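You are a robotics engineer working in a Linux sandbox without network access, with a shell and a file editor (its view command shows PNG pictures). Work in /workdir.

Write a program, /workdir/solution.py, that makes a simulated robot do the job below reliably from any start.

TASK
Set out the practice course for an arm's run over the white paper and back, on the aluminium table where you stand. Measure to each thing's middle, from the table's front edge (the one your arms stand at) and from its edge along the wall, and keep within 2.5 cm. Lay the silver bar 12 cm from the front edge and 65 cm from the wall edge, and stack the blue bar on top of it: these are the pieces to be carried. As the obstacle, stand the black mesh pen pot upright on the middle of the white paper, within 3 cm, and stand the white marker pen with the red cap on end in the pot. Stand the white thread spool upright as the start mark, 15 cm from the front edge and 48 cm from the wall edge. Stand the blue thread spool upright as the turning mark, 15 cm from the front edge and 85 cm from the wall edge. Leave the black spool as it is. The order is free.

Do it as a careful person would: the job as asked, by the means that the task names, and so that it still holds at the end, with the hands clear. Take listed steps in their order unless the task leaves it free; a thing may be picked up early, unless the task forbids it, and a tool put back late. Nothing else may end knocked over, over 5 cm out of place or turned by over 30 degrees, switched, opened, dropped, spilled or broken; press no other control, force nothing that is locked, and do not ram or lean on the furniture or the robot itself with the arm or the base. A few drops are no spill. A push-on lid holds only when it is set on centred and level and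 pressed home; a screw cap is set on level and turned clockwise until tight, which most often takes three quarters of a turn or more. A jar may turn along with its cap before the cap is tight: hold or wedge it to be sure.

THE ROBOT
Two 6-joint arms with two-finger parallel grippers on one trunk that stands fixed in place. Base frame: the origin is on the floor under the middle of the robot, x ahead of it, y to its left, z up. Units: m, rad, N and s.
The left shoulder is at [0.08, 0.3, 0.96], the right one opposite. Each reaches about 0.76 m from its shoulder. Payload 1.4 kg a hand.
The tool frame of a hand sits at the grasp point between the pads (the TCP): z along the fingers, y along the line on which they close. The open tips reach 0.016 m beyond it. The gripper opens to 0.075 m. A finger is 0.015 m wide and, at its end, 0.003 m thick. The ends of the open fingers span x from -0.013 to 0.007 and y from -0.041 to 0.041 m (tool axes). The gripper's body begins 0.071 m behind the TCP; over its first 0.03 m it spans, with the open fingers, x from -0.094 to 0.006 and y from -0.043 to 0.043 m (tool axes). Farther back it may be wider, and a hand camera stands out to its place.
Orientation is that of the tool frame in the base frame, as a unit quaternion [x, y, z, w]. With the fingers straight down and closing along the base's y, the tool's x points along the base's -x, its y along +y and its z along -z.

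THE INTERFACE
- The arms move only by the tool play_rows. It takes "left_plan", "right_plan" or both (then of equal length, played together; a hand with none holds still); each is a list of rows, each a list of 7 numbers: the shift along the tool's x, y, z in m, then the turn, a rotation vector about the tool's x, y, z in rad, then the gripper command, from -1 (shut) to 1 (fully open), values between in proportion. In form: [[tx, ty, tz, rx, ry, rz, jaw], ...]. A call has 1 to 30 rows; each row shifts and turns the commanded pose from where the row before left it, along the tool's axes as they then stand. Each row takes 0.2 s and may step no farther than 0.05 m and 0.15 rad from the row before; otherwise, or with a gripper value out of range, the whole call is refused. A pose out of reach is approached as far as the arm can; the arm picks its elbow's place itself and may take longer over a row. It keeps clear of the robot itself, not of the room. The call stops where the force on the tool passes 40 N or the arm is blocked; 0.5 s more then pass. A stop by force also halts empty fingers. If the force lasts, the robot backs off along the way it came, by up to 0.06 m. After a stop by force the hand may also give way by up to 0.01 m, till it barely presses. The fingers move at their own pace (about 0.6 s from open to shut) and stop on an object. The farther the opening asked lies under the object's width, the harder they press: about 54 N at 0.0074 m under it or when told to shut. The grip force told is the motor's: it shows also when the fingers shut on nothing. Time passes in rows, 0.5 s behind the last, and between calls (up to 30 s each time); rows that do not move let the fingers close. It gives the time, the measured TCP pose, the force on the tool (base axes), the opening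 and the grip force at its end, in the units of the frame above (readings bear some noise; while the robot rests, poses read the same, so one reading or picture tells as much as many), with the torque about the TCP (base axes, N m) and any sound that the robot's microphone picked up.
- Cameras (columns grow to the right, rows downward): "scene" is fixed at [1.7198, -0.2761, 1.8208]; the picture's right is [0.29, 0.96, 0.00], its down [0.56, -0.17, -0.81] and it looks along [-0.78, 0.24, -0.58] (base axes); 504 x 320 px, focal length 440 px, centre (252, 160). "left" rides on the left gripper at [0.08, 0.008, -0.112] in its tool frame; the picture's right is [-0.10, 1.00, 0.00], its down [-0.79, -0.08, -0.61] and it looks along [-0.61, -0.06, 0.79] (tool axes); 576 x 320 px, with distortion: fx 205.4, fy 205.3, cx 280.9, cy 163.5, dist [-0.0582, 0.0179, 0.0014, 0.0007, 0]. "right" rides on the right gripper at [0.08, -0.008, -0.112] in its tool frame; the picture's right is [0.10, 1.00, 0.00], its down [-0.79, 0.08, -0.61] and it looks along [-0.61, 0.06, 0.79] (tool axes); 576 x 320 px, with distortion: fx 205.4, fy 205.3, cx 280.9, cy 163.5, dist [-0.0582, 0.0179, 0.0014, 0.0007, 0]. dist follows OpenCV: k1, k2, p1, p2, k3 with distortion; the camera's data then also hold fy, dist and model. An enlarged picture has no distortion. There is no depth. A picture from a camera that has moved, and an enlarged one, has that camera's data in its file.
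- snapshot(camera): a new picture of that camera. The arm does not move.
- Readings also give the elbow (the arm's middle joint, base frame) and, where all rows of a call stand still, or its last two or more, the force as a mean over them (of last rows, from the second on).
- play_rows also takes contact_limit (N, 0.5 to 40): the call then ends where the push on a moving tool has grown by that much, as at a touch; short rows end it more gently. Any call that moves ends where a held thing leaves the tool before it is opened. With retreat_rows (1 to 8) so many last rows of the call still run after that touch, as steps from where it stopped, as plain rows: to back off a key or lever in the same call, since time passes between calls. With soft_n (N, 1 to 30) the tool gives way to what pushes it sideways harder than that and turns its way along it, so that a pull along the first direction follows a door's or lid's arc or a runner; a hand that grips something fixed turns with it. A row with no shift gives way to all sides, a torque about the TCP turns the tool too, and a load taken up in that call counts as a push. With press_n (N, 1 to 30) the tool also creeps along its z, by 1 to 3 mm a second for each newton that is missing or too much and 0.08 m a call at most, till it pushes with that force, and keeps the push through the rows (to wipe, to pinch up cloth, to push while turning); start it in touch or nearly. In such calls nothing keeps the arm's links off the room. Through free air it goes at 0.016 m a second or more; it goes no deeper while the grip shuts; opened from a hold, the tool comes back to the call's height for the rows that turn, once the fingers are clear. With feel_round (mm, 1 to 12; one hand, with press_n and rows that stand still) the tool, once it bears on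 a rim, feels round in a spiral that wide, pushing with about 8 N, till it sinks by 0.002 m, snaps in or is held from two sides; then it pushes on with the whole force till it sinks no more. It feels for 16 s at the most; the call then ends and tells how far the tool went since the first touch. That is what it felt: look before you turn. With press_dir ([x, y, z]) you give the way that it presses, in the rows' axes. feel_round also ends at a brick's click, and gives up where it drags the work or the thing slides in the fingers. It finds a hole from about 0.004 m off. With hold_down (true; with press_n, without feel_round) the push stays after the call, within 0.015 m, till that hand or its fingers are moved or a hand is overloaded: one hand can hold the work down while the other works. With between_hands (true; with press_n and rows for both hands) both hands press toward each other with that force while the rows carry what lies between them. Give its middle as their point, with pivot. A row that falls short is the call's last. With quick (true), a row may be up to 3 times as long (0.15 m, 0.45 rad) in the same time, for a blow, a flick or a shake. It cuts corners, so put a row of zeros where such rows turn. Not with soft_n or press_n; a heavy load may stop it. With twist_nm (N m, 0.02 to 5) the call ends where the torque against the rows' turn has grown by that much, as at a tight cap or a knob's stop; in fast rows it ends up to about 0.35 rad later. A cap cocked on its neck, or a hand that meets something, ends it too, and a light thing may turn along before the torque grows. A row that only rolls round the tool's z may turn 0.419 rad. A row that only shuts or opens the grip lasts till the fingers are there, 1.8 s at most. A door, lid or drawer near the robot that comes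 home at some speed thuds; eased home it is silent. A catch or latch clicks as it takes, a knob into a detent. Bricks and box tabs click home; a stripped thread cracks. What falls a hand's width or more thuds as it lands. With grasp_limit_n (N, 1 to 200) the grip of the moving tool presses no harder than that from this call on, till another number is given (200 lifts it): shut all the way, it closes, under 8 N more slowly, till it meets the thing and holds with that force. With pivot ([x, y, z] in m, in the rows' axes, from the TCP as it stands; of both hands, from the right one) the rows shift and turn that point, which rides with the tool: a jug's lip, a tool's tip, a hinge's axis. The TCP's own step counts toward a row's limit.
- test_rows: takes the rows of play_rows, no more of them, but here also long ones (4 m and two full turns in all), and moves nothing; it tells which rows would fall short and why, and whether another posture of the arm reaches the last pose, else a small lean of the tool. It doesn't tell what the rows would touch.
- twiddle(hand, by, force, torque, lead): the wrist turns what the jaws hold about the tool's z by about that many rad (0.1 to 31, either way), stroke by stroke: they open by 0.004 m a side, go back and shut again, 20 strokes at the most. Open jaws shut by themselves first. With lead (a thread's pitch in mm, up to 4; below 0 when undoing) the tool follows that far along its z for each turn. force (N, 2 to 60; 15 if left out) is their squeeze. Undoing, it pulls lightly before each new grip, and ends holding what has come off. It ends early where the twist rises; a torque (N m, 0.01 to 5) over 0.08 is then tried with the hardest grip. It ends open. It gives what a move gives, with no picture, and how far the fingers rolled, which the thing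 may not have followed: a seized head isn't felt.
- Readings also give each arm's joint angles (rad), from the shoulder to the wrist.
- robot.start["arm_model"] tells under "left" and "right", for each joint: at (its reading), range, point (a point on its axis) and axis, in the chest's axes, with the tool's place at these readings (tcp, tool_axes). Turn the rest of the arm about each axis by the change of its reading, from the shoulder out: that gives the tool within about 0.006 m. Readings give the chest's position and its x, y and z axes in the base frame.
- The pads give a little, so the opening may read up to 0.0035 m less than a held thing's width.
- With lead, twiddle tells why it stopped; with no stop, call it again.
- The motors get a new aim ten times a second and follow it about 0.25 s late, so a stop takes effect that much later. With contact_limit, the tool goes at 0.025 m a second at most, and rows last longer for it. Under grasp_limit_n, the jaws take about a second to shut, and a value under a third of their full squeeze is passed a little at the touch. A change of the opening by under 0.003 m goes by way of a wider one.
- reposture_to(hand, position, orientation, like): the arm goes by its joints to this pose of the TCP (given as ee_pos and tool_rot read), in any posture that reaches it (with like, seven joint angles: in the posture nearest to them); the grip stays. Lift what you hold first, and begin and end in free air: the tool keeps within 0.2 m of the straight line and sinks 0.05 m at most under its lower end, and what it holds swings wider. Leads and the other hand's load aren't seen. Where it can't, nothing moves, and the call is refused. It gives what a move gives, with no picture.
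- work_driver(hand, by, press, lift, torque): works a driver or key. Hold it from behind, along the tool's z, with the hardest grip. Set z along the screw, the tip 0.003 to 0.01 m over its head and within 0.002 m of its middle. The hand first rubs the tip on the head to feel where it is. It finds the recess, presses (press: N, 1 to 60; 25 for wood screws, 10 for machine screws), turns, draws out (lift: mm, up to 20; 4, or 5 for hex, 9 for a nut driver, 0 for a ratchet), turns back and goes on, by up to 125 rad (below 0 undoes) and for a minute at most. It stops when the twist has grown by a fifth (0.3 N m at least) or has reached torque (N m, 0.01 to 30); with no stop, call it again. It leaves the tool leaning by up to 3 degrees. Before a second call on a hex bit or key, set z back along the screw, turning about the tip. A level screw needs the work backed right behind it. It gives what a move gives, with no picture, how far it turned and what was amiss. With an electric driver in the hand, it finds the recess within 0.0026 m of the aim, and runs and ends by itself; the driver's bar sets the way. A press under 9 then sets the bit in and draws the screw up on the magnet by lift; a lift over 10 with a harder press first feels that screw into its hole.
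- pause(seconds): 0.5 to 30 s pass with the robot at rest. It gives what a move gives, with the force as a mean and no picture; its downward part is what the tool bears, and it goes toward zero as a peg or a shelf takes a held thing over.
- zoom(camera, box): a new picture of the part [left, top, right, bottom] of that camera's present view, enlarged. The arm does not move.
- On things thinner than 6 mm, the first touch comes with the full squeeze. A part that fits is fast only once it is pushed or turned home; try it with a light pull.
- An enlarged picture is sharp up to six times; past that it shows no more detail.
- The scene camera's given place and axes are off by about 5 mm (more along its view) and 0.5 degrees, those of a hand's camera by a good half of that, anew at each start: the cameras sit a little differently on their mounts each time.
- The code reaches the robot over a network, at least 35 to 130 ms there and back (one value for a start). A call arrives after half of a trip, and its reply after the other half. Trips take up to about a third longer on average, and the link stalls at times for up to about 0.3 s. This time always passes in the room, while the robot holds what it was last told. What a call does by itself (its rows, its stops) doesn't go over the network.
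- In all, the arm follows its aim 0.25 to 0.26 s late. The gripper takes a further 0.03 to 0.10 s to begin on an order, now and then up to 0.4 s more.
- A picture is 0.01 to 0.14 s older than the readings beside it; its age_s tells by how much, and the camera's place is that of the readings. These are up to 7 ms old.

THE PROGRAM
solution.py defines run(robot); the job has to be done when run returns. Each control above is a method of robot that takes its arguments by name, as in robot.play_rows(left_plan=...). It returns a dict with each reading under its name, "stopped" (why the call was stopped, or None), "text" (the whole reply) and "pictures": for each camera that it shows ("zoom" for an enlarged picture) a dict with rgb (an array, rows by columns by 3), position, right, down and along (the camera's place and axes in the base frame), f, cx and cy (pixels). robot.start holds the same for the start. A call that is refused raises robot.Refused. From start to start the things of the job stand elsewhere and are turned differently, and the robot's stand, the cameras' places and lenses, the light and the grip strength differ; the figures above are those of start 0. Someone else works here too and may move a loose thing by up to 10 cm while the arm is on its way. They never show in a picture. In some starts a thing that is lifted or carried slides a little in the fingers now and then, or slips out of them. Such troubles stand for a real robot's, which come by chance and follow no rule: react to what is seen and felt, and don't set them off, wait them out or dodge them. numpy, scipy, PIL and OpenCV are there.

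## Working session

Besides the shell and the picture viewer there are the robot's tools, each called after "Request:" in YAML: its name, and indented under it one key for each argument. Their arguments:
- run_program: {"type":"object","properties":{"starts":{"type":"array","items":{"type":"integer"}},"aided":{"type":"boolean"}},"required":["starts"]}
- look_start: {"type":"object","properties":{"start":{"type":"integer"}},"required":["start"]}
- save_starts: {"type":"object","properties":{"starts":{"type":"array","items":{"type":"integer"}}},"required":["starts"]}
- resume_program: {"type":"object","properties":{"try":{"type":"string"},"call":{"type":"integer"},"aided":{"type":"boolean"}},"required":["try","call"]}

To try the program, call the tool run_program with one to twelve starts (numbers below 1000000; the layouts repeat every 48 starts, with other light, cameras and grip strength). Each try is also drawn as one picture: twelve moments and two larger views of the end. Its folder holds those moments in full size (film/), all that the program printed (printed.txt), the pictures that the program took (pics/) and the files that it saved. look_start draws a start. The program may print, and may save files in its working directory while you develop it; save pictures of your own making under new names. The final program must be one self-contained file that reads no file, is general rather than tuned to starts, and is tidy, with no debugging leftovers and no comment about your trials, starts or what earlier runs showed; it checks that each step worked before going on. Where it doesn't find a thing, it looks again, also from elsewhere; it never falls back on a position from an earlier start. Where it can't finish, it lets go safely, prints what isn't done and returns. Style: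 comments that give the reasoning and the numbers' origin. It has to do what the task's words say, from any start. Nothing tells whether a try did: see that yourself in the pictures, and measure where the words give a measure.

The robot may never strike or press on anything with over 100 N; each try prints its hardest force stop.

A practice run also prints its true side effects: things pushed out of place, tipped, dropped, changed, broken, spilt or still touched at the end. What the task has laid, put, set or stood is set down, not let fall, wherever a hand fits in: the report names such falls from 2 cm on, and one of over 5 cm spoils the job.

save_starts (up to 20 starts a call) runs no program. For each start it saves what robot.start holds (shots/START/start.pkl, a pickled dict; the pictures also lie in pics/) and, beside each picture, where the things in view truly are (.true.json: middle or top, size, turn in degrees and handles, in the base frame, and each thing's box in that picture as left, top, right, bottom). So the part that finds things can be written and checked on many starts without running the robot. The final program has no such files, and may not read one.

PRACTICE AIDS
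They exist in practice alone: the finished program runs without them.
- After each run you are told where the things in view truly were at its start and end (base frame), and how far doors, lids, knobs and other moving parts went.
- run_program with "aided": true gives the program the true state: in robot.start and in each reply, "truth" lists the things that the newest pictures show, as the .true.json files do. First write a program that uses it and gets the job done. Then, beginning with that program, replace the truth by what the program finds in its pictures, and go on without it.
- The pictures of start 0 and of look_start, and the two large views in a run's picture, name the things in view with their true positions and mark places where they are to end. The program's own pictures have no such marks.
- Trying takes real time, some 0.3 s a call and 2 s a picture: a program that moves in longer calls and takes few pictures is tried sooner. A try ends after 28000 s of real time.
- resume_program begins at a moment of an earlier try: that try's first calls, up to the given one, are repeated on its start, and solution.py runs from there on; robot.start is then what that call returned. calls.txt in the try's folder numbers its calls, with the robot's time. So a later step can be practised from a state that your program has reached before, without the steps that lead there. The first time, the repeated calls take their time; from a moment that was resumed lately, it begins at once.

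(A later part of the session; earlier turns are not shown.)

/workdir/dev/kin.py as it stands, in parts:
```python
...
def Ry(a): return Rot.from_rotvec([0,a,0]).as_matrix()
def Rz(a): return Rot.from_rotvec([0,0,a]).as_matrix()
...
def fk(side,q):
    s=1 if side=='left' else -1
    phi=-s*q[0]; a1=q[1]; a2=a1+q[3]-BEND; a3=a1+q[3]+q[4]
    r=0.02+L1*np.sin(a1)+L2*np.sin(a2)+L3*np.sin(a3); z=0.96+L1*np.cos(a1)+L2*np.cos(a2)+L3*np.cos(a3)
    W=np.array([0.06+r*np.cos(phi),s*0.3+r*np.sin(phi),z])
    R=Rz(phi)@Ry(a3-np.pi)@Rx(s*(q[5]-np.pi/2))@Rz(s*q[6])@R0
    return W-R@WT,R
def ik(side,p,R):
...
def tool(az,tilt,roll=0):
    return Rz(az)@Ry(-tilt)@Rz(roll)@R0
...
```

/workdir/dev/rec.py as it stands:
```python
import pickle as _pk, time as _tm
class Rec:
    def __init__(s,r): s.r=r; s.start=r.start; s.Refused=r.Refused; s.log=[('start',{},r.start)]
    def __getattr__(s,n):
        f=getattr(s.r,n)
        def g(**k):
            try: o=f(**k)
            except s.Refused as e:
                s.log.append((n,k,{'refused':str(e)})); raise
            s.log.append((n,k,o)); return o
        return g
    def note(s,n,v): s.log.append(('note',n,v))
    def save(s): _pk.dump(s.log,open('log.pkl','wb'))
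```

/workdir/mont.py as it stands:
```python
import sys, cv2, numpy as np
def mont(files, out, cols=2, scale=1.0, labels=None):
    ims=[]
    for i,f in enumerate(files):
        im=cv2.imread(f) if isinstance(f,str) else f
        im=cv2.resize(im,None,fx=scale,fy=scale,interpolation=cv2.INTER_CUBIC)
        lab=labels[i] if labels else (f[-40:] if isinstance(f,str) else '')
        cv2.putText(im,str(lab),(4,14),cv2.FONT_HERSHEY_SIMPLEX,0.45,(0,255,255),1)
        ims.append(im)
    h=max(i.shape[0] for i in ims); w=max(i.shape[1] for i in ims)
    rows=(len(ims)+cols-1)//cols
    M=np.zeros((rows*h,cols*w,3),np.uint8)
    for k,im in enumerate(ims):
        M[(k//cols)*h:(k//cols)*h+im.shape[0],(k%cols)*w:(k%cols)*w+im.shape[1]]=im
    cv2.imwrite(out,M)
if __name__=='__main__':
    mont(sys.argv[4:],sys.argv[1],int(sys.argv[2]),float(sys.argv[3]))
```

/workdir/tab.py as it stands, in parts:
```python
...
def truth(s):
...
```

```bash
cd /workdir
cat > dev/vis0.py <<'E'
import numpy as np, cv2
from scipy.spatial.transform import Rotation as Rot
class Cam:
    def __init__(s,c):
        U,_,V=np.linalg.svd(np.stack([c['right'],c['down'],c['along']],1)); s.R=U@V; s.t=np.array(c['position'],float)
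        s.f=np.array([c['f'],c.get('fy',c['f'])]); s.c=np.array([c['cx'],c['cy']]); s.dist=c.get('dist'); s.rgb=c['rgb']
        im=cv2.GaussianBlur(c['rgb'].astype(np.float32),(0,0),0.7)+12
        L=np.log(im); r,g,b=L[...,0],L[...,1],L[...,2]
        s.maps={'red':np.clip(r-g-1.0*np.abs(g-b)*0.5-0.2,0,0.6),'blue':np.clip(b-r-0.05,0,0.5),'dark':-(r+g+b)/3,'paper':4*(b-g)+(r+g+b)/3*2}
        s.L=L
    def px(s,P,R=None,t=None):
        X=(P-(s.t if t is None else t))@(s.R if R is None else R); z=np.maximum(X[...,2],1e-3); x=X[...,0]/z; y=X[...,1]/z
        if s.dist is not None:
            k1,k2,p1,p2,k3=s.dist; r2=np.minimum(x*x+y*y,4); f=1+k1*r2+k2*r2*r2
            x,y=x*f+2*p1*x*y+p2*(r2+2*x*x),y*f+p1*(r2+2*y*y)+2*p2*x*y
        return np.stack([x,y],-1)*s.f+s.c
def ring(r,z,n=32):
    a=np.linspace(0,2*np.pi,n,endpoint=False); return np.stack([r*np.cos(a),r*np.sin(a),np.full(n,z)],1)
def solid(*prof): return np.vstack([ring(r,z) for r,z in prof])
def box(a,b,c): return np.array([[x,y,z] for x in(-a,a) for y in(-b,b) for z in(-c,c)])/2
def outline(V,eye,n):
    d=V-eye; w=d.mean(0); w/=np.linalg.norm(w); a=np.cross(w,[0.3,0.5,0.1]); a/=np.linalg.norm(a); b=np.cross(w,a)
    uv=np.stack([d@a,d@b],1)/(d@w)[:,None]
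    h=cv2.convexHull(uv.astype(np.float32),returnPoints=False)[:,0]
    h=np.r_[h,h[0]]; seg=np.linalg.norm(np.diff(uv[h],axis=0),axis=1); cs=np.r_[0,np.cumsum(seg)]
    s=(np.arange(n)+.5)/n*cs[-1]; i=np.searchsorted(cs,s)-1; f=((s-cs[i])/seg[i])[:,None]
    T=V[h[i+1]]-V[h[i]]
    return V[h[i]]+f*T,T/np.linalg.norm(T,axis=1)[:,None]
def sample(m,uv):
    uv=uv.astype(np.float32); return cv2.remap(m,uv[...,0],uv[...,1],cv2.INTER_LINEAR,borderMode=cv2.BORDER_REPLICATE)
E
cat > dev/a2.py <<'E'
import sys,pickle; sys.path.insert(0,'dev'); sys.path.insert(0,'.')
from vis0 import *; from kin import *; from mont import mont
from scipy.optimize import least_squares
def parts(truth):
    o=[]
    for t in truth:
        n=t['name']
        if n=='sheet of paper': o.append(('paper',np.array(t['corners']),60)); continue
        if 'centre' not in t or 'yaw' not in t: continue
        c=np.array(t['centre']); R=Rz(np.radians(t['yaw']))
        if 'anod' in n: o.append(('blue',box(.025,.105,.025)@R.T+c,40))
        if 'spool' in n:
            o.append(('red',solid((.012,.038),(.0135,.042),(.012,.045))+c,24))
            if t['size'][0]<.05: o.append(('blue',solid((.0225,-.04),(.020,.028),(.013,.037))+c,30))
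        if 'marker' in n:
            M=R@Ry(np.pi/2); o.append(('red',solid((.009,.022),(.009,.064),(.007,.0675))@M.T+c,30)); o.append(('red',solid((.008,-.0675),(.008,-.06))@M.T+c,12))
        if 'pot' in n: o.append(('dark',solid((.04,-.049),(.04,.049))+c,40))
    return o
def fitcam(cam,pp,pivot):
    H,W=cam.rgb.shape[:2]; R0_,t0=cam.R.copy(),cam.t.copy()
    def pose(x):
        D=Rot.from_rotvec(x[:3]).as_matrix(); return D@R0_,pivot+D@(t0-pivot)+x[3:]
    pp=[p for p in pp if ((p[1]-t0)@R0_[:,2]).min()>0.02]
    free=np.ones((H,W),np.float32)
    if cam.dist is not None:
        d=(cam.rgb.max(2)<100).astype(np.uint8); m=np.zeros((H,W),np.uint8); cv2.fillPoly(m,[np.array([[100,320],[110,230],[220,125],[245,140],[245,245],[320,245],[325,125],[345,130],[455,230],[450,320]])],1); free-=cv2.dilate(d*m,np.ones((7,7),np.uint8))
    # coarse
    x=np.zeros(6)
    if cam.dist is not None:
        best=-1; bl={k:cv2.GaussianBlur(cam.maps[k],(0,0),3) for k in('red','blue')}
        C=[(k,V.mean(0)) for k,V,n in pp if k in bl]; P=np.array([c for k,c in C]); g=np.radians(np.arange(-8,8.1,1)); G=np.array(np.meshgrid(g,g,g)).reshape(3,-1).T
        U=np.array([cam.px(P,Rot.from_rotvec(w).as_matrix()@R0_,t0) for w in G]); ins=(U[...,0]>0)&(U[...,0]<W)&(U[...,1]>0)&(U[...,1]<H)
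        S=sum(sample(bl[k],U[:,i][None])[0]*ins[:,i] for i,(k,c) in enumerate(C))-5*(G**2).sum(1); w=G[S.argmax()]; x[:3]=w; x[3:]=(t0-pivot)-Rot.from_rotvec(w).apply(t0-pivot)
    for reach in [10,8,6,4,3,3,2] if cam.dist is not None else [40,25,12,6,4,3]:
        R,t=pose(x); Ps=[];Ns=[];Us=[];Ws=[]
        for k,V,n in pp:
            P,T=outline(V,t,n); u=cam.px(P,R,t); tg=cam.px(P+1e-4*T,R,t)-u; tg/=np.linalg.norm(tg,axis=1)[:,None]+1e-12; nr=np.stack([tg[:,1],-tg[:,0]],1)
            nr*=np.sign(((u-u.mean(0))*nr).sum(1))[:,None]
            s=np.arange(-reach-1,reach+1.01,.5); U=u[:,None]+s[None,:,None]*nr[:,None]
            pr=sample(cam.maps[k],U); g=pr[:,:-2]-pr[:,2:]; j=(g*np.exp(-.5*(s[1:-1]/reach)**2)).argmax(1); gm=g[np.arange(n),j]
            e=u+s[1:-1][j][:,None]*nr; ok=(gm>.05)&(e[:,0]>2)&(e[:,0]<W-3)&(e[:,1]>2)&(e[:,1]<H-3)&(sample(free,U).min(1)>.9)
            Ps.append(P[ok]);Ns.append(nr[ok]);Us.append(e[ok])
        P,N,U=map(np.vstack,(Ps,Ns,Us))
        if len(P)<25: return None
        r=least_squares(lambda x:np.r_[((cam.px(P,*pose(x))-U)*N).sum(1),x[3:]*20],x,loss='cauchy',f_scale=max(.6,reach/5)); x=r.x
    R,t=pose(x); im=cam.rgb[...,::-1].copy()
    for k,V,n in pp:
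        for u in cam.px(outline(V,t,n)[0],R,t):
            if np.abs(u).max()<2000: cv2.circle(im,tuple(np.round(u).astype(int)),0,(0,255,0),-1)
    sd=np.sqrt(np.diag(np.linalg.inv(r.jac.T@r.jac)))*1.5
    return x,np.median(np.abs(r.fun)),len(P),im,sd
if __name__=='__main__':
  for run in sys.argv[1:]:
    log=pickle.load(open(run+'/log.pkl','rb')); last=None; ims=[]; T={}; out=[]
    for n,a,o in log:
        if n=='note': continue
        for t in o.get('truth',[]): T[t['name'],tuple(t.get('size',[]))]=t
        if 'left_ee_pos' in o: last=o
        if n=='snapshot' and a['camera']!='scene':
            side=a['camera']; p=np.array(last[side+'_ee_pos']); Rt=Rot.from_quat(last[side+'_tool_rot']).as_matrix()
            f=fitcam(Cam(o['pictures'][side]),parts(T.values()),p)
            if f is None: continue
            x,med,m,im,sd=f; ims.append(im); q=np.array(last[side+'_joint angles']); out.append((side,q,x,sd,med,m))
            az=np.arctan2(p[1]-(.3 if side=='left' else -.3),p[0]-.06); A=Rz(-az)
            print(side[0],q[[0,1,3,4,5,6]].round(2),'rot(arm axes)',np.degrees(A@x[:3]).round(1),'dTCP',(1000*A@x[3:]).round(0),f'med {med:.1f} n{m} sd {np.degrees(sd[:3]).max():.1f} {1000*sd[3:].max():.0f}')
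    pickle.dump(out,open(run+'/true.pkl','wb'))
    mont(ims[:12],'view/a.png',3,1)
E
python3 dev/a2.py runs/004_start0
```

```text
l [0.3  0.34 1.35 1.11 1.57 0.  ] rot(arm axes) [ 1.6  0.1 -1.3] dTCP [-5. -3. -2.] med 0.5 n172 sd 0.3 1
l [0.3  0.49 1.19 0.85 1.57 0.  ] rot(arm axes) [ 2.1  0.6 -1.1] dTCP [-3. -6. -3.] med 0.0 n94 sd 0.3 2
l [0.3  0.62 1.18 0.39 1.57 0.  ] rot(arm axes) [ 1.4  0.3 -0.9] dTCP [-4. -2. -6.] med 0.3 n63 sd 0.7 3
l [0.2  0.37 1.37 0.79 1.51 1.48] rot(arm axes) [ 2.3  0.6 -0.9] dTCP [ 2. -8.  1.] med 0.4 n94 sd 0.4 2
l [ 0.4   0.37  1.37  0.8   1.63 -1.48] rot(arm axes) [ 2.5  0.3 -0.3] dTCP [-4.  2.  0.] med 0.4 n53 sd 0.7 2
l [ 0.7   0.48  1.08  1.14  1.58 -0.  ] rot(arm axes) [ 2.   0.5 -1.2] dTCP [-3. -2. -3.] med 0.1 n74 sd 0.5 3
l [-0.    0.51  1.19  1.25  1.58 -0.  ] rot(arm axes) [ 1.4  0.1 -1.3] dTCP [-6. -1.  0.] med 0.3 n90 sd 0.5 4
l [0.3  0.52 1.27 1.33 1.57 0.  ] rot(arm axes) [ 1.4  0.1 -1.7] dTCP [-4. -4.  1.] med 0.5 n115 sd 0.6 3
l [0.3  0.54 1.31 0.93 1.57 0.  ] rot(arm axes) [ 1.8  0.3 -1.3] dTCP [-4. -4. -1.] med 0.4 n115 sd 0.2 1
l [0.3  0.58 1.26 0.7  1.57 0.  ] rot(arm axes) [ 1.6  0.3 -1.4] dTCP [-3. -4. -4.] med 0.2 n68 sd 0.4 2
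l [-0.5  -0.36  1.87  1.09  1.58  0.  ] rot(arm axes) [ 1.6  0.9 -1.5] dTCP [-10.  10.  10.] med 0.3 n63 sd 0.7 8
r [ 0.5   0.34  1.25  1.18  1.57 -0.  ] rot(arm axes) [ 1.4  0.2 -2.7] dTCP [-0. -1. -2.] med 0.1 n101 sd 0.3 2
r [0.5  0.52 1.08 0.94 1.57 0.  ] rot(arm axes) [ 1.9  0.5 -2.5] dTCP [-1. -1. -1.] med 0.5 n195 sd 0.2 1
r [0.5  0.63 1.04 0.51 1.57 0.  ] rot(arm axes) [ 2.7  1.  -1.7] dTCP [-0.  0. -1.] med 0.5 n138 sd 0.3 2
r [ 0.5   0.78  1.06 -0.    1.57  0.  ] rot(arm axes) [ 2.7  0.2 -1.3] dTCP [-4.  3. -2.] med 0.4 n45 sd 1.2 9
r [ 0.6   0.38  1.26  0.88  1.63 -1.48] rot(arm axes) [ 2.   1.3 -2.4] dTCP [-2. -2. -3.] med 0.1 n89 sd 0.6 4
r [0.39 0.38 1.28 0.89 1.51 1.48] rot(arm axes) [ 1.4  0.  -2.7] dTCP [-0. -4. -6.] med 0.1 n88 sd 0.5 4
r [0.2  0.37 1.25 1.19 1.57 0.  ] rot(arm axes) [ 1.4  0.1 -3. ] dTCP [ 1.  0. -1.] med 0.5 n226 sd 0.2 1
```

View /workdir/view/a.png

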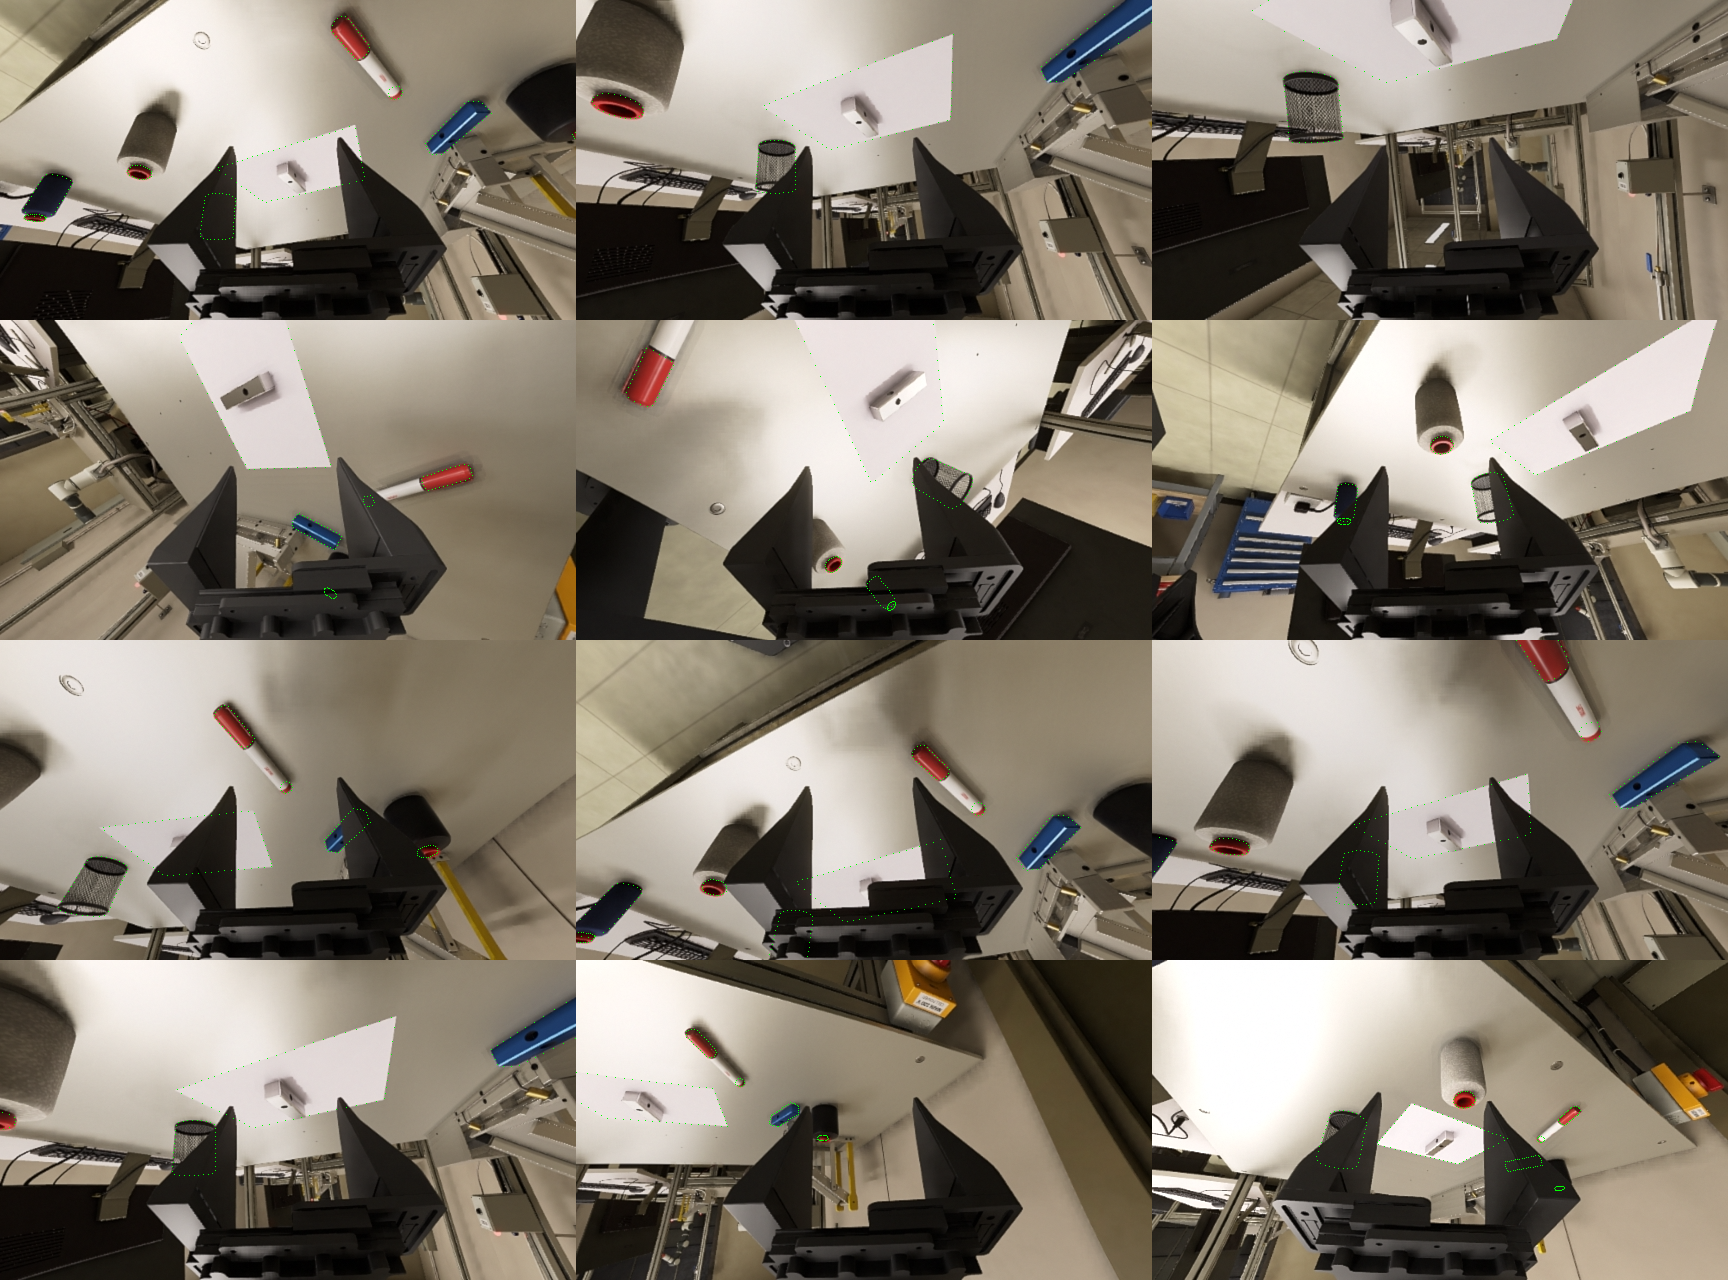

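```bash
cd /workdir; cat > dev/exp2.py <<'E'
def quat(R): return Rot.from_matrix(R).as_quat().tolist()
def proj(c,p):
    d=np.array(p)-c['position']; z=d@c['along']
    return np.stack([c['cx']+c['f']*(d@c['right'])/z,c['cy']+c['f']*(d@c['down'])/z],-1),z
def zoom_at(r,p,size):
    c=r.start['pictures']['scene']; uv,z=proj(c,p); h=max(c['f']*size/z/2,320/12); w=h*504/320
    uv=np.clip(uv,[w,h],[504-w,320-h])
    return r.zoom(camera='scene',box=[float(b) for b in [uv[0]-w,uv[1]-h,uv[0]+w,uv[1]+h]])
def go(r,side,az,rr,z,t,ro=0):
    s=1 if side=='left' else -1
    p=np.array([0.06+rr*np.cos(az),s*.3+rr*np.sin(az),z]); R=tool(az,np.radians(t),np.radians(ro))
    q,_=ik(side,p,R)
    if q is None: print('no ik',az,rr,z,t,ro); return False
    try: r.reposture_to(hand=side,position=p.tolist(),orientation=quat(R),like=q.tolist())
    except r.Refused as e: print('refused',e); return False
    return True
def run(robot):
    r=Rec(robot)
    try:
        up=[[0.01,0,-0.028,0,0,0,1]]*4
        r.play_rows(left_plan=up,right_plan=up)
        go(r,'left',1.0,.2,1.03,15); go(r,'right',-1.0,.2,1.03,15)
        o=r.snapshot(camera='scene'); c=o['pictures']['scene']; T=o['truth']
        G=np.array([[x,y,z] for x in np.arange(.26,.9,.04) for y in np.arange(-.5,.86,.04) for z in (.85,.95)])
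        uv,z=proj(c,G); k=min(6,np.mean(z)/c['f']/0.0014); w,h=504/k,320/k
        uv=uv[(uv[:,0]>0)&(uv[:,0]<504)&(uv[:,1]>0)&(uv[:,1]<320)]
        lo,hi=uv.min(0),uv.max(0); n=np.ceil((hi-lo)/[w,h]).astype(int); lo=(lo+hi-n*[w,h])/2
        for i in range(n[0]):
            for j in range(n[1]):
                a=lo+[i*w,j*h]
                if ((uv>a)&(uv<a+[w,h])).all(1).any():
                    a=np.clip(a,0,[504-w,320-h]); r.note('tile',None); r.zoom(camera='scene',box=[float(v) for v in (*a,a[0]+w,a[1]+h)])
        for t in T:
            if 'centre' in t and any(k in t['name'] for k in('bar','marker','spool','pot')): r.note('close',t['name']); zoom_at(r,t['centre'],0.2)
        for side,lst in [('left',[(0.35,.33,1.03,20),(-.3,.34,1.04,18),(-.7,.42,1.03,25),(-.3,.5,1.02,35),(-.4,.45,1.03,30,70),(-.3,.45,1.03,30,-70),(1.0,.2,1.03,15)]),
                         ('right',[(0.1,.34,1.04,18),(.6,.36,1.04,20),(.5,.5,1.03,35),(.4,.45,1.03,30,70),(.4,.45,1.03,30,-70),(-1.0,.2,1.03,15)])]:
            for i,a in enumerate(lst):
                if go(r,side,*a) and i<len(lst)-1: r.snapshot(camera=side)
    finally: r.save()
E
cat dev/kin.py dev/rec.py dev/exp2.py | sed '/^if __name__/,/print(z,\*o)/d' > solution.py
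```

```text
(no output)
```

Request:
run_program:
  starts: [1,3,12,21]
  aided: true

```text
start 1: the program ran to its end; ended at 22 s after 40 calls; force stops 0; side effects: none; picture: runs/005_start1/film.png
truly, at the start (base frame, m): raw aluminium bar middle [0.667, 0.05, 0.863], turned -87.0 degrees; aluminium table top top [0.822, 0.096, 0.85], turned -90.0 degrees; finished anodised bar middle [0.544, 0.287, 0.862], turned 40.0 degrees; pen pot middle [0.598, -0.197, 0.899], turned -89.0 degrees; sheet of paper middle [0.668, 0.052, 0.85]; marker pen middle [0.381, 0.201, 0.859], turned -148.0 degrees; part-used thread spool middle [0.41, -0.114, 0.895], turned 13.0 degrees; part-used thread spool middle [0.468, -0.236, 0.895], turned -15.0 degrees; thread spool middle [0.597, 0.445, 0.895], turned -90.0 degrees; computer plug middle [0.38, -0.6, 0.838], turned -90.0 degrees; power lead middle [0.586, -0.601, 0.836]
truly, at the end (base frame, m): raw aluminium bar middle [0.667, 0.05, 0.863], turned -87.0 degrees; aluminium table top top [0.822, 0.096, 0.85], turned -90.0 degrees; finished anodised bar middle [0.544, 0.287, 0.862], turned 40.0 degrees; pen pot middle [0.598, -0.197, 0.899], turned -89.0 degrees; sheet of paper middle [0.668, 0.052, 0.85]; marker pen middle [0.381, 0.201, 0.859], turned -148.0 degrees; part-used thread spool middle [0.41, -0.114, 0.895], turned 13.0 degrees; part-used thread spool middle [0.468, -0.236, 0.895], turned -15.0 degrees; computer plug middle [0.38, -0.6, 0.838], turned -90.0 degrees
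truly, parts that move: main switch turns from 0 (shut) to 90 (open) degrees: 90 at the start, 90 to 90 on the way, 90 at the end

start 3: the program ran to its end; ended at 23 s after 40 calls; force stops 0; side effects: none; picture: runs/005_start3/film.png
truly, at the start (base frame, m): raw aluminium bar middle [0.67, 0.096, 0.863], turned -87.0 degrees; aluminium table top top [0.822, 0.146, 0.85], turned -90.0 degrees; finished anodised bar middle [0.557, 0.392, 0.862], turned -83.0 degrees; pen pot middle [0.559, -0.186, 0.899], turned -172.0 degrees; sheet of paper middle [0.668, 0.102, 0.85]; marker pen middle [0.423, 0.233, 0.859], turned 70.0 degrees; part-used thread spool middle [0.432, -0.074, 0.895], turned 25.0 degrees; part-used thread spool middle [0.448, -0.351, 0.895], turned -12.0 degrees; computer plug middle [0.38, -0.55, 0.838], turned -90.0 degrees; thread spool middle [0.597, 0.495, 0.895], turned -90.0 degrees; main switch middle [0.22, 0.58, 0.748], turned to 90.0 degrees (shut 0.0, open 90.0); power lead middle [0.586, -0.551, 0.836]; keyboard lead middle [0.624, -0.603, 0.82]
truly, at the end (base frame, m): raw aluminium bar middle [0.67, 0.096, 0.863], turned -87.0 degrees; aluminium table top top [0.822, 0.146, 0.85], turned -90.0 degrees; finished anodised bar middle [0.557, 0.392, 0.862], turned -83.0 degrees; pen pot middle [0.559, -0.186, 0.899], turned -172.0 degrees; sheet of paper middle [0.668, 0.102, 0.85]; marker pen middle [0.423, 0.233, 0.859], turned 70.0 degrees; part-used thread spool middle [0.492, -0.09, 0.895], turned 32.0 degrees; part-used thread spool middle [0.448, -0.351, 0.895], turned -12.0 degrees; computer plug middle [0.38, -0.55, 0.838], turned -90.0 degrees; main switch middle [0.22, 0.58, 0.748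], turned to 90.0 degrees (shut 0.0, open 90.0)
truly, parts that move: main switch turns from 0 (shut) to 90 (open) degrees: 90 at the start, 90 to 90 on the way, 90 at the end

start 12: the program ran to its end; ended at 24 s after 40 calls; force stops 0; side effects: none; picture: runs/005_start12/film.png
truly, at the start (base frame, m): raw aluminium bar middle [0.665, 0.145, 0.863], turned -88.0 degrees; aluminium table top top [0.822, 0.196, 0.85], turned -90.0 degrees; finished anodised bar middle [0.607, 0.39, 0.862], turned -149.0 degrees; pen pot middle [0.594, -0.071, 0.899], turned 177.0 degrees; sheet of paper middle [0.668, 0.152, 0.85]; marker pen middle [0.357, 0.14, 0.859], turned -150.0 degrees; part-used thread spool middle [0.409, 0.024, 0.895], turned -87.0 degrees; part-used thread spool middle [0.454, -0.241, 0.895], turned 74.0 degrees; computer plug middle [0.38, -0.5, 0.838], turned -90.0 degrees; thread spool middle [0.597, 0.545, 0.895], turned -90.0 degrees; power lead middle [0.586, -0.501, 0.836]; keyboard lead middle [0.624, -0.553, 0.82]
truly, at the end (base frame, m): raw aluminium bar middle [0.665, 0.145, 0.863], turned -88.0 degrees; aluminium table top top [0.822, 0.196, 0.85], turned -90.0 degrees; finished anodised bar middle [0.607, 0.39, 0.862], turned -149.0 degrees; pen pot middle [0.594, -0.071, 0.899], turned 177.0 degrees; sheet of paper middle [0.668, 0.152, 0.85]; marker pen middle [0.357, 0.14, 0.859], turned -150.0 degrees; part-used thread spool middle [0.409, 0.024, 0.895], turned -87.0 degrees; part-used thread spool middle [0.454, -0.241, 0.895], turned 74.0 degrees; computer plug middle [0.38, -0.5, 0.838], turned -90.0 degrees
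truly, parts that move: main switch turns from 0 (shut) to 90 (open) degrees: 90 at the start, 90 to 90 on the way, 90 at the end

start 21: the program ran to its end; ended at 25 s after 40 calls; force stops 0; side effects: none; picture: runs/005_start21/film.png
truly, at the start (base frame, m): raw aluminium bar middle [0.676, 0.06, 0.863], turned -87.0 degrees; aluminium table top top [0.822, 0.096, 0.85], turned -90.0 degrees; finished anodised bar middle [0.618, 0.3, 0.862], turned -158.0 degrees; pen pot middle [0.693, -0.241, 0.899], turned 81.0 degrees; sheet of paper middle [0.668, 0.052, 0.85]; marker pen middle [0.432, 0.245, 0.859], turned 164.0 degrees; part-used thread spool middle [0.396, -0.072, 0.895], turned -42.0 degrees; part-used thread spool middle [0.463, -0.376, 0.895], turned 75.0 degrees; thread spool middle [0.597, 0.445, 0.895], turned -90.0 degrees; computer plug middle [0.38, -0.6, 0.838], turned -90.0 degrees; main switch middle [0.22, 0.53, 0.748], turned to 90.0 degrees (shut 0.0, open 90.0); power lead middle [0.586, -0.601, 0.836]
truly, at the end (base frame, m): raw aluminium bar middle [0.676, 0.06, 0.863], turned -87.0 degrees; aluminium table top top [0.822, 0.096, 0.85], turned -90.0 degrees; finished anodised bar middle [0.618, 0.3, 0.862], turned -158.0 degrees; pen pot middle [0.693, -0.241, 0.899], turned 81.0 degrees; sheet of paper middle [0.668, 0.052, 0.85]; marker pen middle [0.432, 0.245, 0.859], turned 164.0 degrees; part-used thread spool middle [0.396, -0.072, 0.895], turned -42.0 degrees; part-used thread spool middle [0.463, -0.376, 0.895], turned 75.0 degrees; main switch middle [0.22, 0.53, 0.748], turned to 90.0 degrees (shut 0.0, open 90.0); computer plug middle [0.38, -0.6, 0.838], turned -90.0 degrees
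truly, parts that move: main switch turns from 0 (shut) to 90 (open) degrees: 90 at the start, 90 to 90 on the way, 90 at the end
```

```bash
cd /workdir; sed -i "s/np.degrees(A@x\[:3\]).round(1),'dTCP'/np.degrees(Rt.T@x[:3]).round(1),'dTCP'/; s/rot(arm axes)/rot(tool)/" dev/a2.py; for s in 1 3 12 21; do echo == $s; python3 dev/a2.py runs/005_start$s; done; python3 mont.py view/b.png 4 0.9 runs/005_start1/pics/00[4-9]_*.png runs/005_start1/pics/01[0-6]_zoom.png runs/005_start21/pics/00[4-9]_*.png runs/005_start3/pics/004*.png
```

```text
== 1
l [-0.35  0.07  1.55  1.17  1.57 -0.  ] rot(tool) [0.5 1.2 1.6] dTCP [-5.  7.  8.] med 0.5 n84 sd 1.2 4
l [0.3  0.16 1.41 1.26 1.57 0.  ] rot(tool) [-0.3  0.   1.8] dTCP [-4.  2.  0.] med 0.5 n166 sd 0.4 1
l [0.7  0.35 1.22 1.13 1.57 0.  ] rot(tool) [-0.   0.6  2.6] dTCP [-3.  4. -4.] med 0.4 n78 sd 1.0 8
l [0.3  0.51 1.08 0.94 1.57 0.  ] rot(tool) [ 2.7 -2.3  1.7] dTCP [ 18. -46. -16.] med 0.2 n27 sd 1.9 10
l [0.29 0.3  1.39 0.94 1.52 1.12] rot(tool) [-0.9  0.9  1.7] dTCP [-5.  2.  1.] med 0.1 n65 sd 0.7 3
l [ 0.41  0.3   1.39  0.94  1.62 -1.12] rot(tool) [-1.   1.6  2.9] dTCP [-1. -3.  7.] med 0.1 n91 sd 0.8 3
r [0.1  0.15 1.41 1.25 1.57 0.01] rot(tool) [0.9 2.5 1.6] dTCP [-2.  4. -1.] med 0.5 n173 sd 0.4 1
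r [0.6  0.2  1.36 1.23 1.57 0.01] rot(tool) [0.7 3.2 1.3] dTCP [-4. -2. -0.] med 0.5 n186 sd 0.2 1
r [0.5  0.52 1.03 0.98 1.57 0.  ] rot(tool) [0.3 3.5 1.1] dTCP [-2. -3. -4.] med 0.5 n164 sd 0.3 2
r [ 0.51  0.3   1.39  0.94  1.62 -1.12] rot(tool) [-2.7  1.8  1.3] dTCP [-5. -4. -9.] med 0.5 n141 sd 0.4 2
r [0.3  0.3  1.4  0.94 1.52 1.12] rot(tool) [3.3 0.4 1. ] dTCP [ 1. -2. -5.] med 0.4 n113 sd 0.4 1
== 3
l [-0.35  0.07  1.55  1.17  1.57 -0.  ] rot(tool) [ 0.4 -1.3 -2.4] dTCP [ 2. -1.  5.] med 0.4 n99 sd 0.5 2
l [ 0.3   0.16  1.41  1.25  1.57 -0.  ] rot(tool) [-0.2 -1.3 -2.3] dTCP [-1. -5.  5.] med 0.5 n221 sd 0.3 1
l [ 0.7   0.35  1.23  1.13  1.57 -0.  ] rot(tool) [-0.  -1.3 -1.8] dTCP [-4. -6.  4.] med 0.2 n105 sd 0.3 2
l [0.3  0.52 1.08 0.94 1.57 0.  ] rot(tool) [ 0.8 -2.3 -2.3] dTCP [-4.  4. -1.] med 0.4 n67 sd 0.7 4
l [0.29 0.3  1.38 0.94 1.52 1.12] rot(tool) [ 0.3 -0.8 -2.2] dTCP [ 4. -1.  8.] med 0.1 n82 sd 0.5 2
l [ 0.41  0.3   1.39  0.94  1.62 -1.12] rot(tool) [-1.5 -1.7 -2.5] dTCP [-9.  5. -1.] med 0.2 n53 sd 0.8 3
r [ 0.1   0.15  1.42  1.25  1.57 -0.  ] rot(tool) [ 0.7  0.  -0.4] dTCP [-3.  3.  2.] med 0.5 n198 sd 0.3 1
r [ 0.6   0.2   1.36  1.23  1.56 -0.  ] rot(tool) [ 1.6  0.4 -0.7] dTCP [-3.  6.  0.] med 0.4 n114 sd 0.3 2
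r [0.5  0.53 1.03 0.99 1.57 0.  ] rot(tool) [ 0.7  0.8 -0.9] dTCP [ 0.  4. -1.] med 0.1 n170 sd 0.2 2
r [ 0.5   0.3   1.38  0.95  1.62 -1.13] rot(tool) [-0.5  1.7 -0.7] dTCP [-3.  1.  1.] med 0.0 n126 sd 0.3 2
r [0.3  0.3  1.39 0.94 1.52 1.13] rot(tool) [ 0.6 -1.  -0.8] dTCP [1. 5. 1.] med 0.1 n135 sd 0.3 1
== 12
l [-0.35  0.08  1.54  1.18  1.57  0.  ] rot(tool) [-1.2  2.5 -0.6] dTCP [-2.  2. -0.] med 0.4 n57 sd 0.7 4
l [0.3  0.15 1.41 1.25 1.57 0.01] rot(tool) [-1.5  2.3 -0.3] dTCP [-1.  5. -2.] med 0.5 n186 sd 0.4 1
l [0.7  0.35 1.22 1.13 1.57 0.01] rot(tool) [-1.2  2.5  0.1] dTCP [-2.  7. -4.] med 0.1 n90 sd 0.3 2
l [ 0.3   0.51  1.08  0.93  1.57 -0.  ] rot(tool) [-0.2  2.5 -0.1] dTCP [ 1. 14. -6.] med 0.1 n73 sd 0.5 4
l [0.29 0.3  1.38 0.95 1.52 1.12] rot(tool) [-2.9  0.4 -0.4] dTCP [-1.  7. -7.] med 0.1 n68 sd 0.5 2
l [ 0.4   0.3   1.39  0.94  1.62 -1.12] rot(tool) [ 1.7  2.1 -0.4] dTCP [-0.  6. -5.] med 0.4 n75 sd 0.6 2
r [ 0.1   0.16  1.41  1.26  1.57 -0.01] rot(tool) [ 1.1 -4.1 -0.7] dTCP [-4.  2.  8.] med 0.5 n169 sd 0.3 2
r [ 0.6   0.2   1.36  1.23  1.57 -0.  ] rot(tool) [ 1.3 -4.  -0.8] dTCP [-1.  9. 10.] med 0.4 n139 sd 0.3 2
r [0.5  0.53 1.01 1.   1.57 0.01] rot(tool) [ 1.1 -3.9 -0.9] dTCP [-4. 10. 12.] med 0.5 n182 sd 0.3 1
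r [ 0.51  0.3   1.38  0.94  1.62 -1.12] rot(tool) [ 3.8 -0.2 -0.5] dTCP [-6.  7. 17.] med 0.4 n130 sd 0.6 3
r [0.3  0.3  1.39 0.94 1.52 1.13] rot(tool) [-2.9 -2.4 -1.1] dTCP [-3.  7. 13.] med 0.5 n99 sd 0.6 2
== 21
l [-0.35  0.07  1.55  1.17  1.57 -0.02] rot(tool) [-0.5 -3.3 -0.6] dTCP [-6.  8. -1.] med 0.5 n85 sd 0.6 3
l [ 0.3   0.15  1.41  1.25  1.56 -0.01] rot(tool) [-1.1 -3.3 -0.4] dTCP [-8. -1.  3.] med 0.6 n179 sd 0.4 2
l [ 0.7   0.35  1.22  1.13  1.56 -0.01] rot(tool) [-0.9 -3.3 -0.1] dTCP [-3. -8.  3.] med 0.5 n109 sd 0.3 2
l [0.29 0.52 1.08 0.95 1.57 0.  ] rot(tool) [-1.8 -2.6 -0.5] dTCP [-6. -5.  6.] med 0.1 n98 sd 0.5 2
l [0.29 0.3  1.39 0.93 1.52 1.12] rot(tool) [ 2.6 -1.7 -0.4] dTCP [-3. -7.  6.] med 0.1 n83 sd 0.7 3
l [ 0.4   0.29  1.4   0.94  1.62 -1.13] rot(tool) [-3.2 -0.1 -0.5] dTCP [-1.  2.  9.] med 0.1 n60 sd 0.9 6
r [ 0.1   0.15  1.41  1.26  1.56 -0.  ] rot(tool) [-1.7  0.  -1.7] dTCP [-5. -2.  1.] med 0.5 n217 sd 0.2 1
r [0.6  0.21 1.36 1.23 1.57 0.  ] rot(tool) [-1.2  0.5 -2. ] dTCP [-6. -1.  1.] med 0.5 n154 sd 0.3 2
r [0.5  0.52 1.03 0.98 1.57 0.  ] rot(tool) [-1.   0.7 -2. ] dTCP [-6. -1. -0.] med 0.5 n192 sd 0.4 1
r [ 0.51  0.3   1.38  0.95  1.62 -1.12] rot(tool) [-1.4 -1.2 -2.2] dTCP [ 1. -4.  0.] med 0.2 n86 sd 0.5 3
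r [0.3  0.3  1.39 0.94 1.52 1.13] rot(tool) [ 0.2  1.2 -1.9] dTCP [-5.  5. -0.] med 0.1 n112 sd 0.4 2
```

View /workdir/view/b.png

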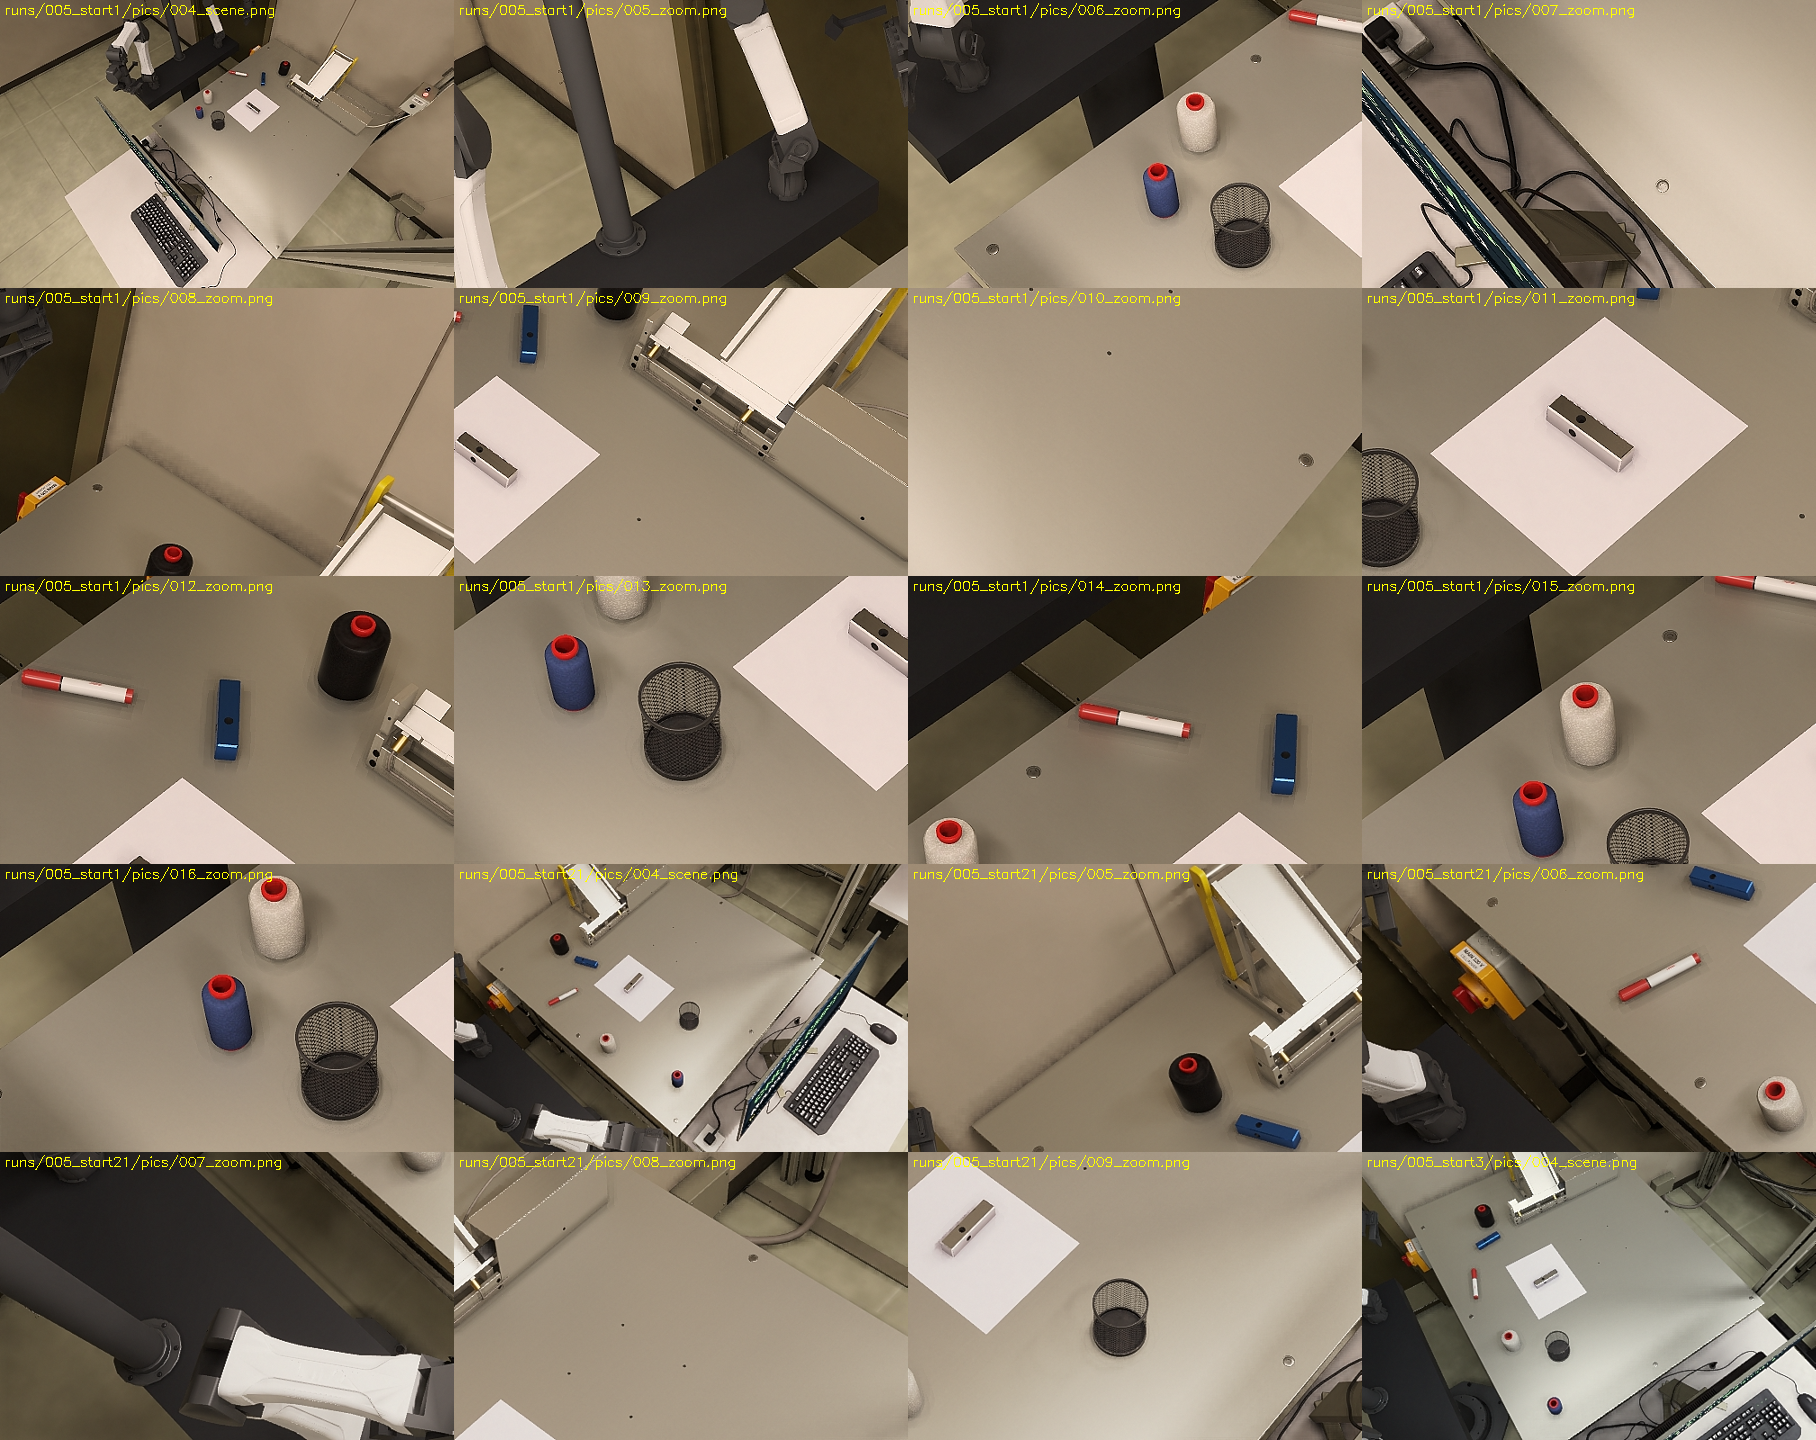

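```bash
cd /workdir
cat > dev/a3.py <<'E'
import sys,pickle; sys.path.insert(0,'dev')
from kin import *
from scipy.optimize import least_squares
J=[0,1,3,4,5,6]
for run in sys.argv[1:]:
    D=pickle.load(open(run+'/true.pkl','rb'))
    for side in ['left','right']:
        d=[x for x in D if x[0]==side and x[3][3:].max()<0.005 and x[5]>50]
        def pred(x,q):
            p,R=fk(side,q); q2=q.copy(); q2[J]+=x[:6]; p2,R2=fk(side,q2)
            R3=R2@Rot.from_rotvec(x[6:9]).as_matrix(); cam=np.array([.08,0,-.112]); p3=p2+R2@(cam+x[9:12])-R3@cam
            return np.r_[Rot.from_matrix(R3@R.T).as_rotvec(),p3-p]
        def res(x): return np.concatenate([(pred(x,q)-e)/(sd+np.r_[[.002]*3,[.0005]*3]) for _,q,e,sd,_,_ in d]+[x[:6]/.04,x[6:9]/.005,x[9:]/.002])
        r=least_squares(res,np.zeros(12)); E=np.array([pred(r.x,q)-e for _,q,e,sd,_,_ in d])
        print(run[-8:],side[0],len(d),'off',np.degrees(r.x[:6]).round(1),'mount',np.degrees(r.x[6:9]).round(1),(1000*r.x[9:]).round(1),'rms',np.degrees(E[:,:3].std(0)).round(2),(1000*E[:,3:].std(0)).round(1))
E
python3 dev/a3.py runs/004_start0 runs/005_start*
```

```text
4_start0 l 10 off [ 0.8  0.1 -0.2  0.4  1.5 -0.9] mount [0.2 0.1 0.1] [ 3.5 -2.   0.1] rms [0.3  0.14 0.31] [1.  1.8 1. ]
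4_start0 r 6 off [-0.4  0.3 -0.1  0.5 -0.2  2.8] mount [-0.2 -0.2  0.1] [-0.8 -0.7  0. ] rms [0.12 0.38 0.09] [0.6 0.8 1.9]
5_start1 l 4 off [ 0.1 -0.5 -0.1  0.9  0.  -1.8] mount [-0.1  0.1 -0. ] [-1.2  1.   0.2] rms [0.93 0.77 0.08] [1.7 2.1 3.1]
5_start1 r 5 off [-0.3  2.1 -2.8  3.7  0.4  1.1] mount [ 0.   0.1 -0.1] [-0.4  2.5  0. ] rms [0.26 0.35 0.26] [0.7 2.1 1.8]
_start12 l 6 off [-0.5  1.8 -2.   2.5  0.9 -0.2] mount [-0.1  0.1 -0. ] [-1.4  0.1  0.2] rms [0.32 0.19 0.34] [1.6 3.1 0.5]
_start12 r 5 off [ 1.7 -3.1  2.6 -3.   2.1  0.6] mount [-0.1 -0.2 -0. ] [ 2.5  0.3 -1.4] rms [0.29 0.15 0.21] [0.8 2.6 1.9]
_start21 l 5 off [ 0.9 -3.3  3.6 -3.2  1.4  1.1] mount [ 0. -0. -0.] [3.7 0.  0.5] rms [0.47 0.25 0.28] [1.1 4.8 1.7]
_start21 r 5 off [-0.3  0.1 -0.6  1.1 -1.5 -2.2] mount [-0.  -0.1  0. ] [ 3.  -1.5 -0. ] rms [0.26 0.22 0.16] [1.3 1.2 0.5]
5_start3 l 6 off [-0.5 -0.7  0.2 -0.4 -0.3  2. ] mount [-0.1 -0.3  0.1] [ 2.7 -3.8 -1. ] rms [0.53 0.36 0.23] [2.  2.9 2.8]
5_start3 r 5 off [ 0.9  0.3 -0.8  1.   1.6  0.2] mount [-0.3  0.1 -0.1] [1.2 1.8 0.1] rms [0.29 0.31 0.19] [1.6 0.9 0.5]
```

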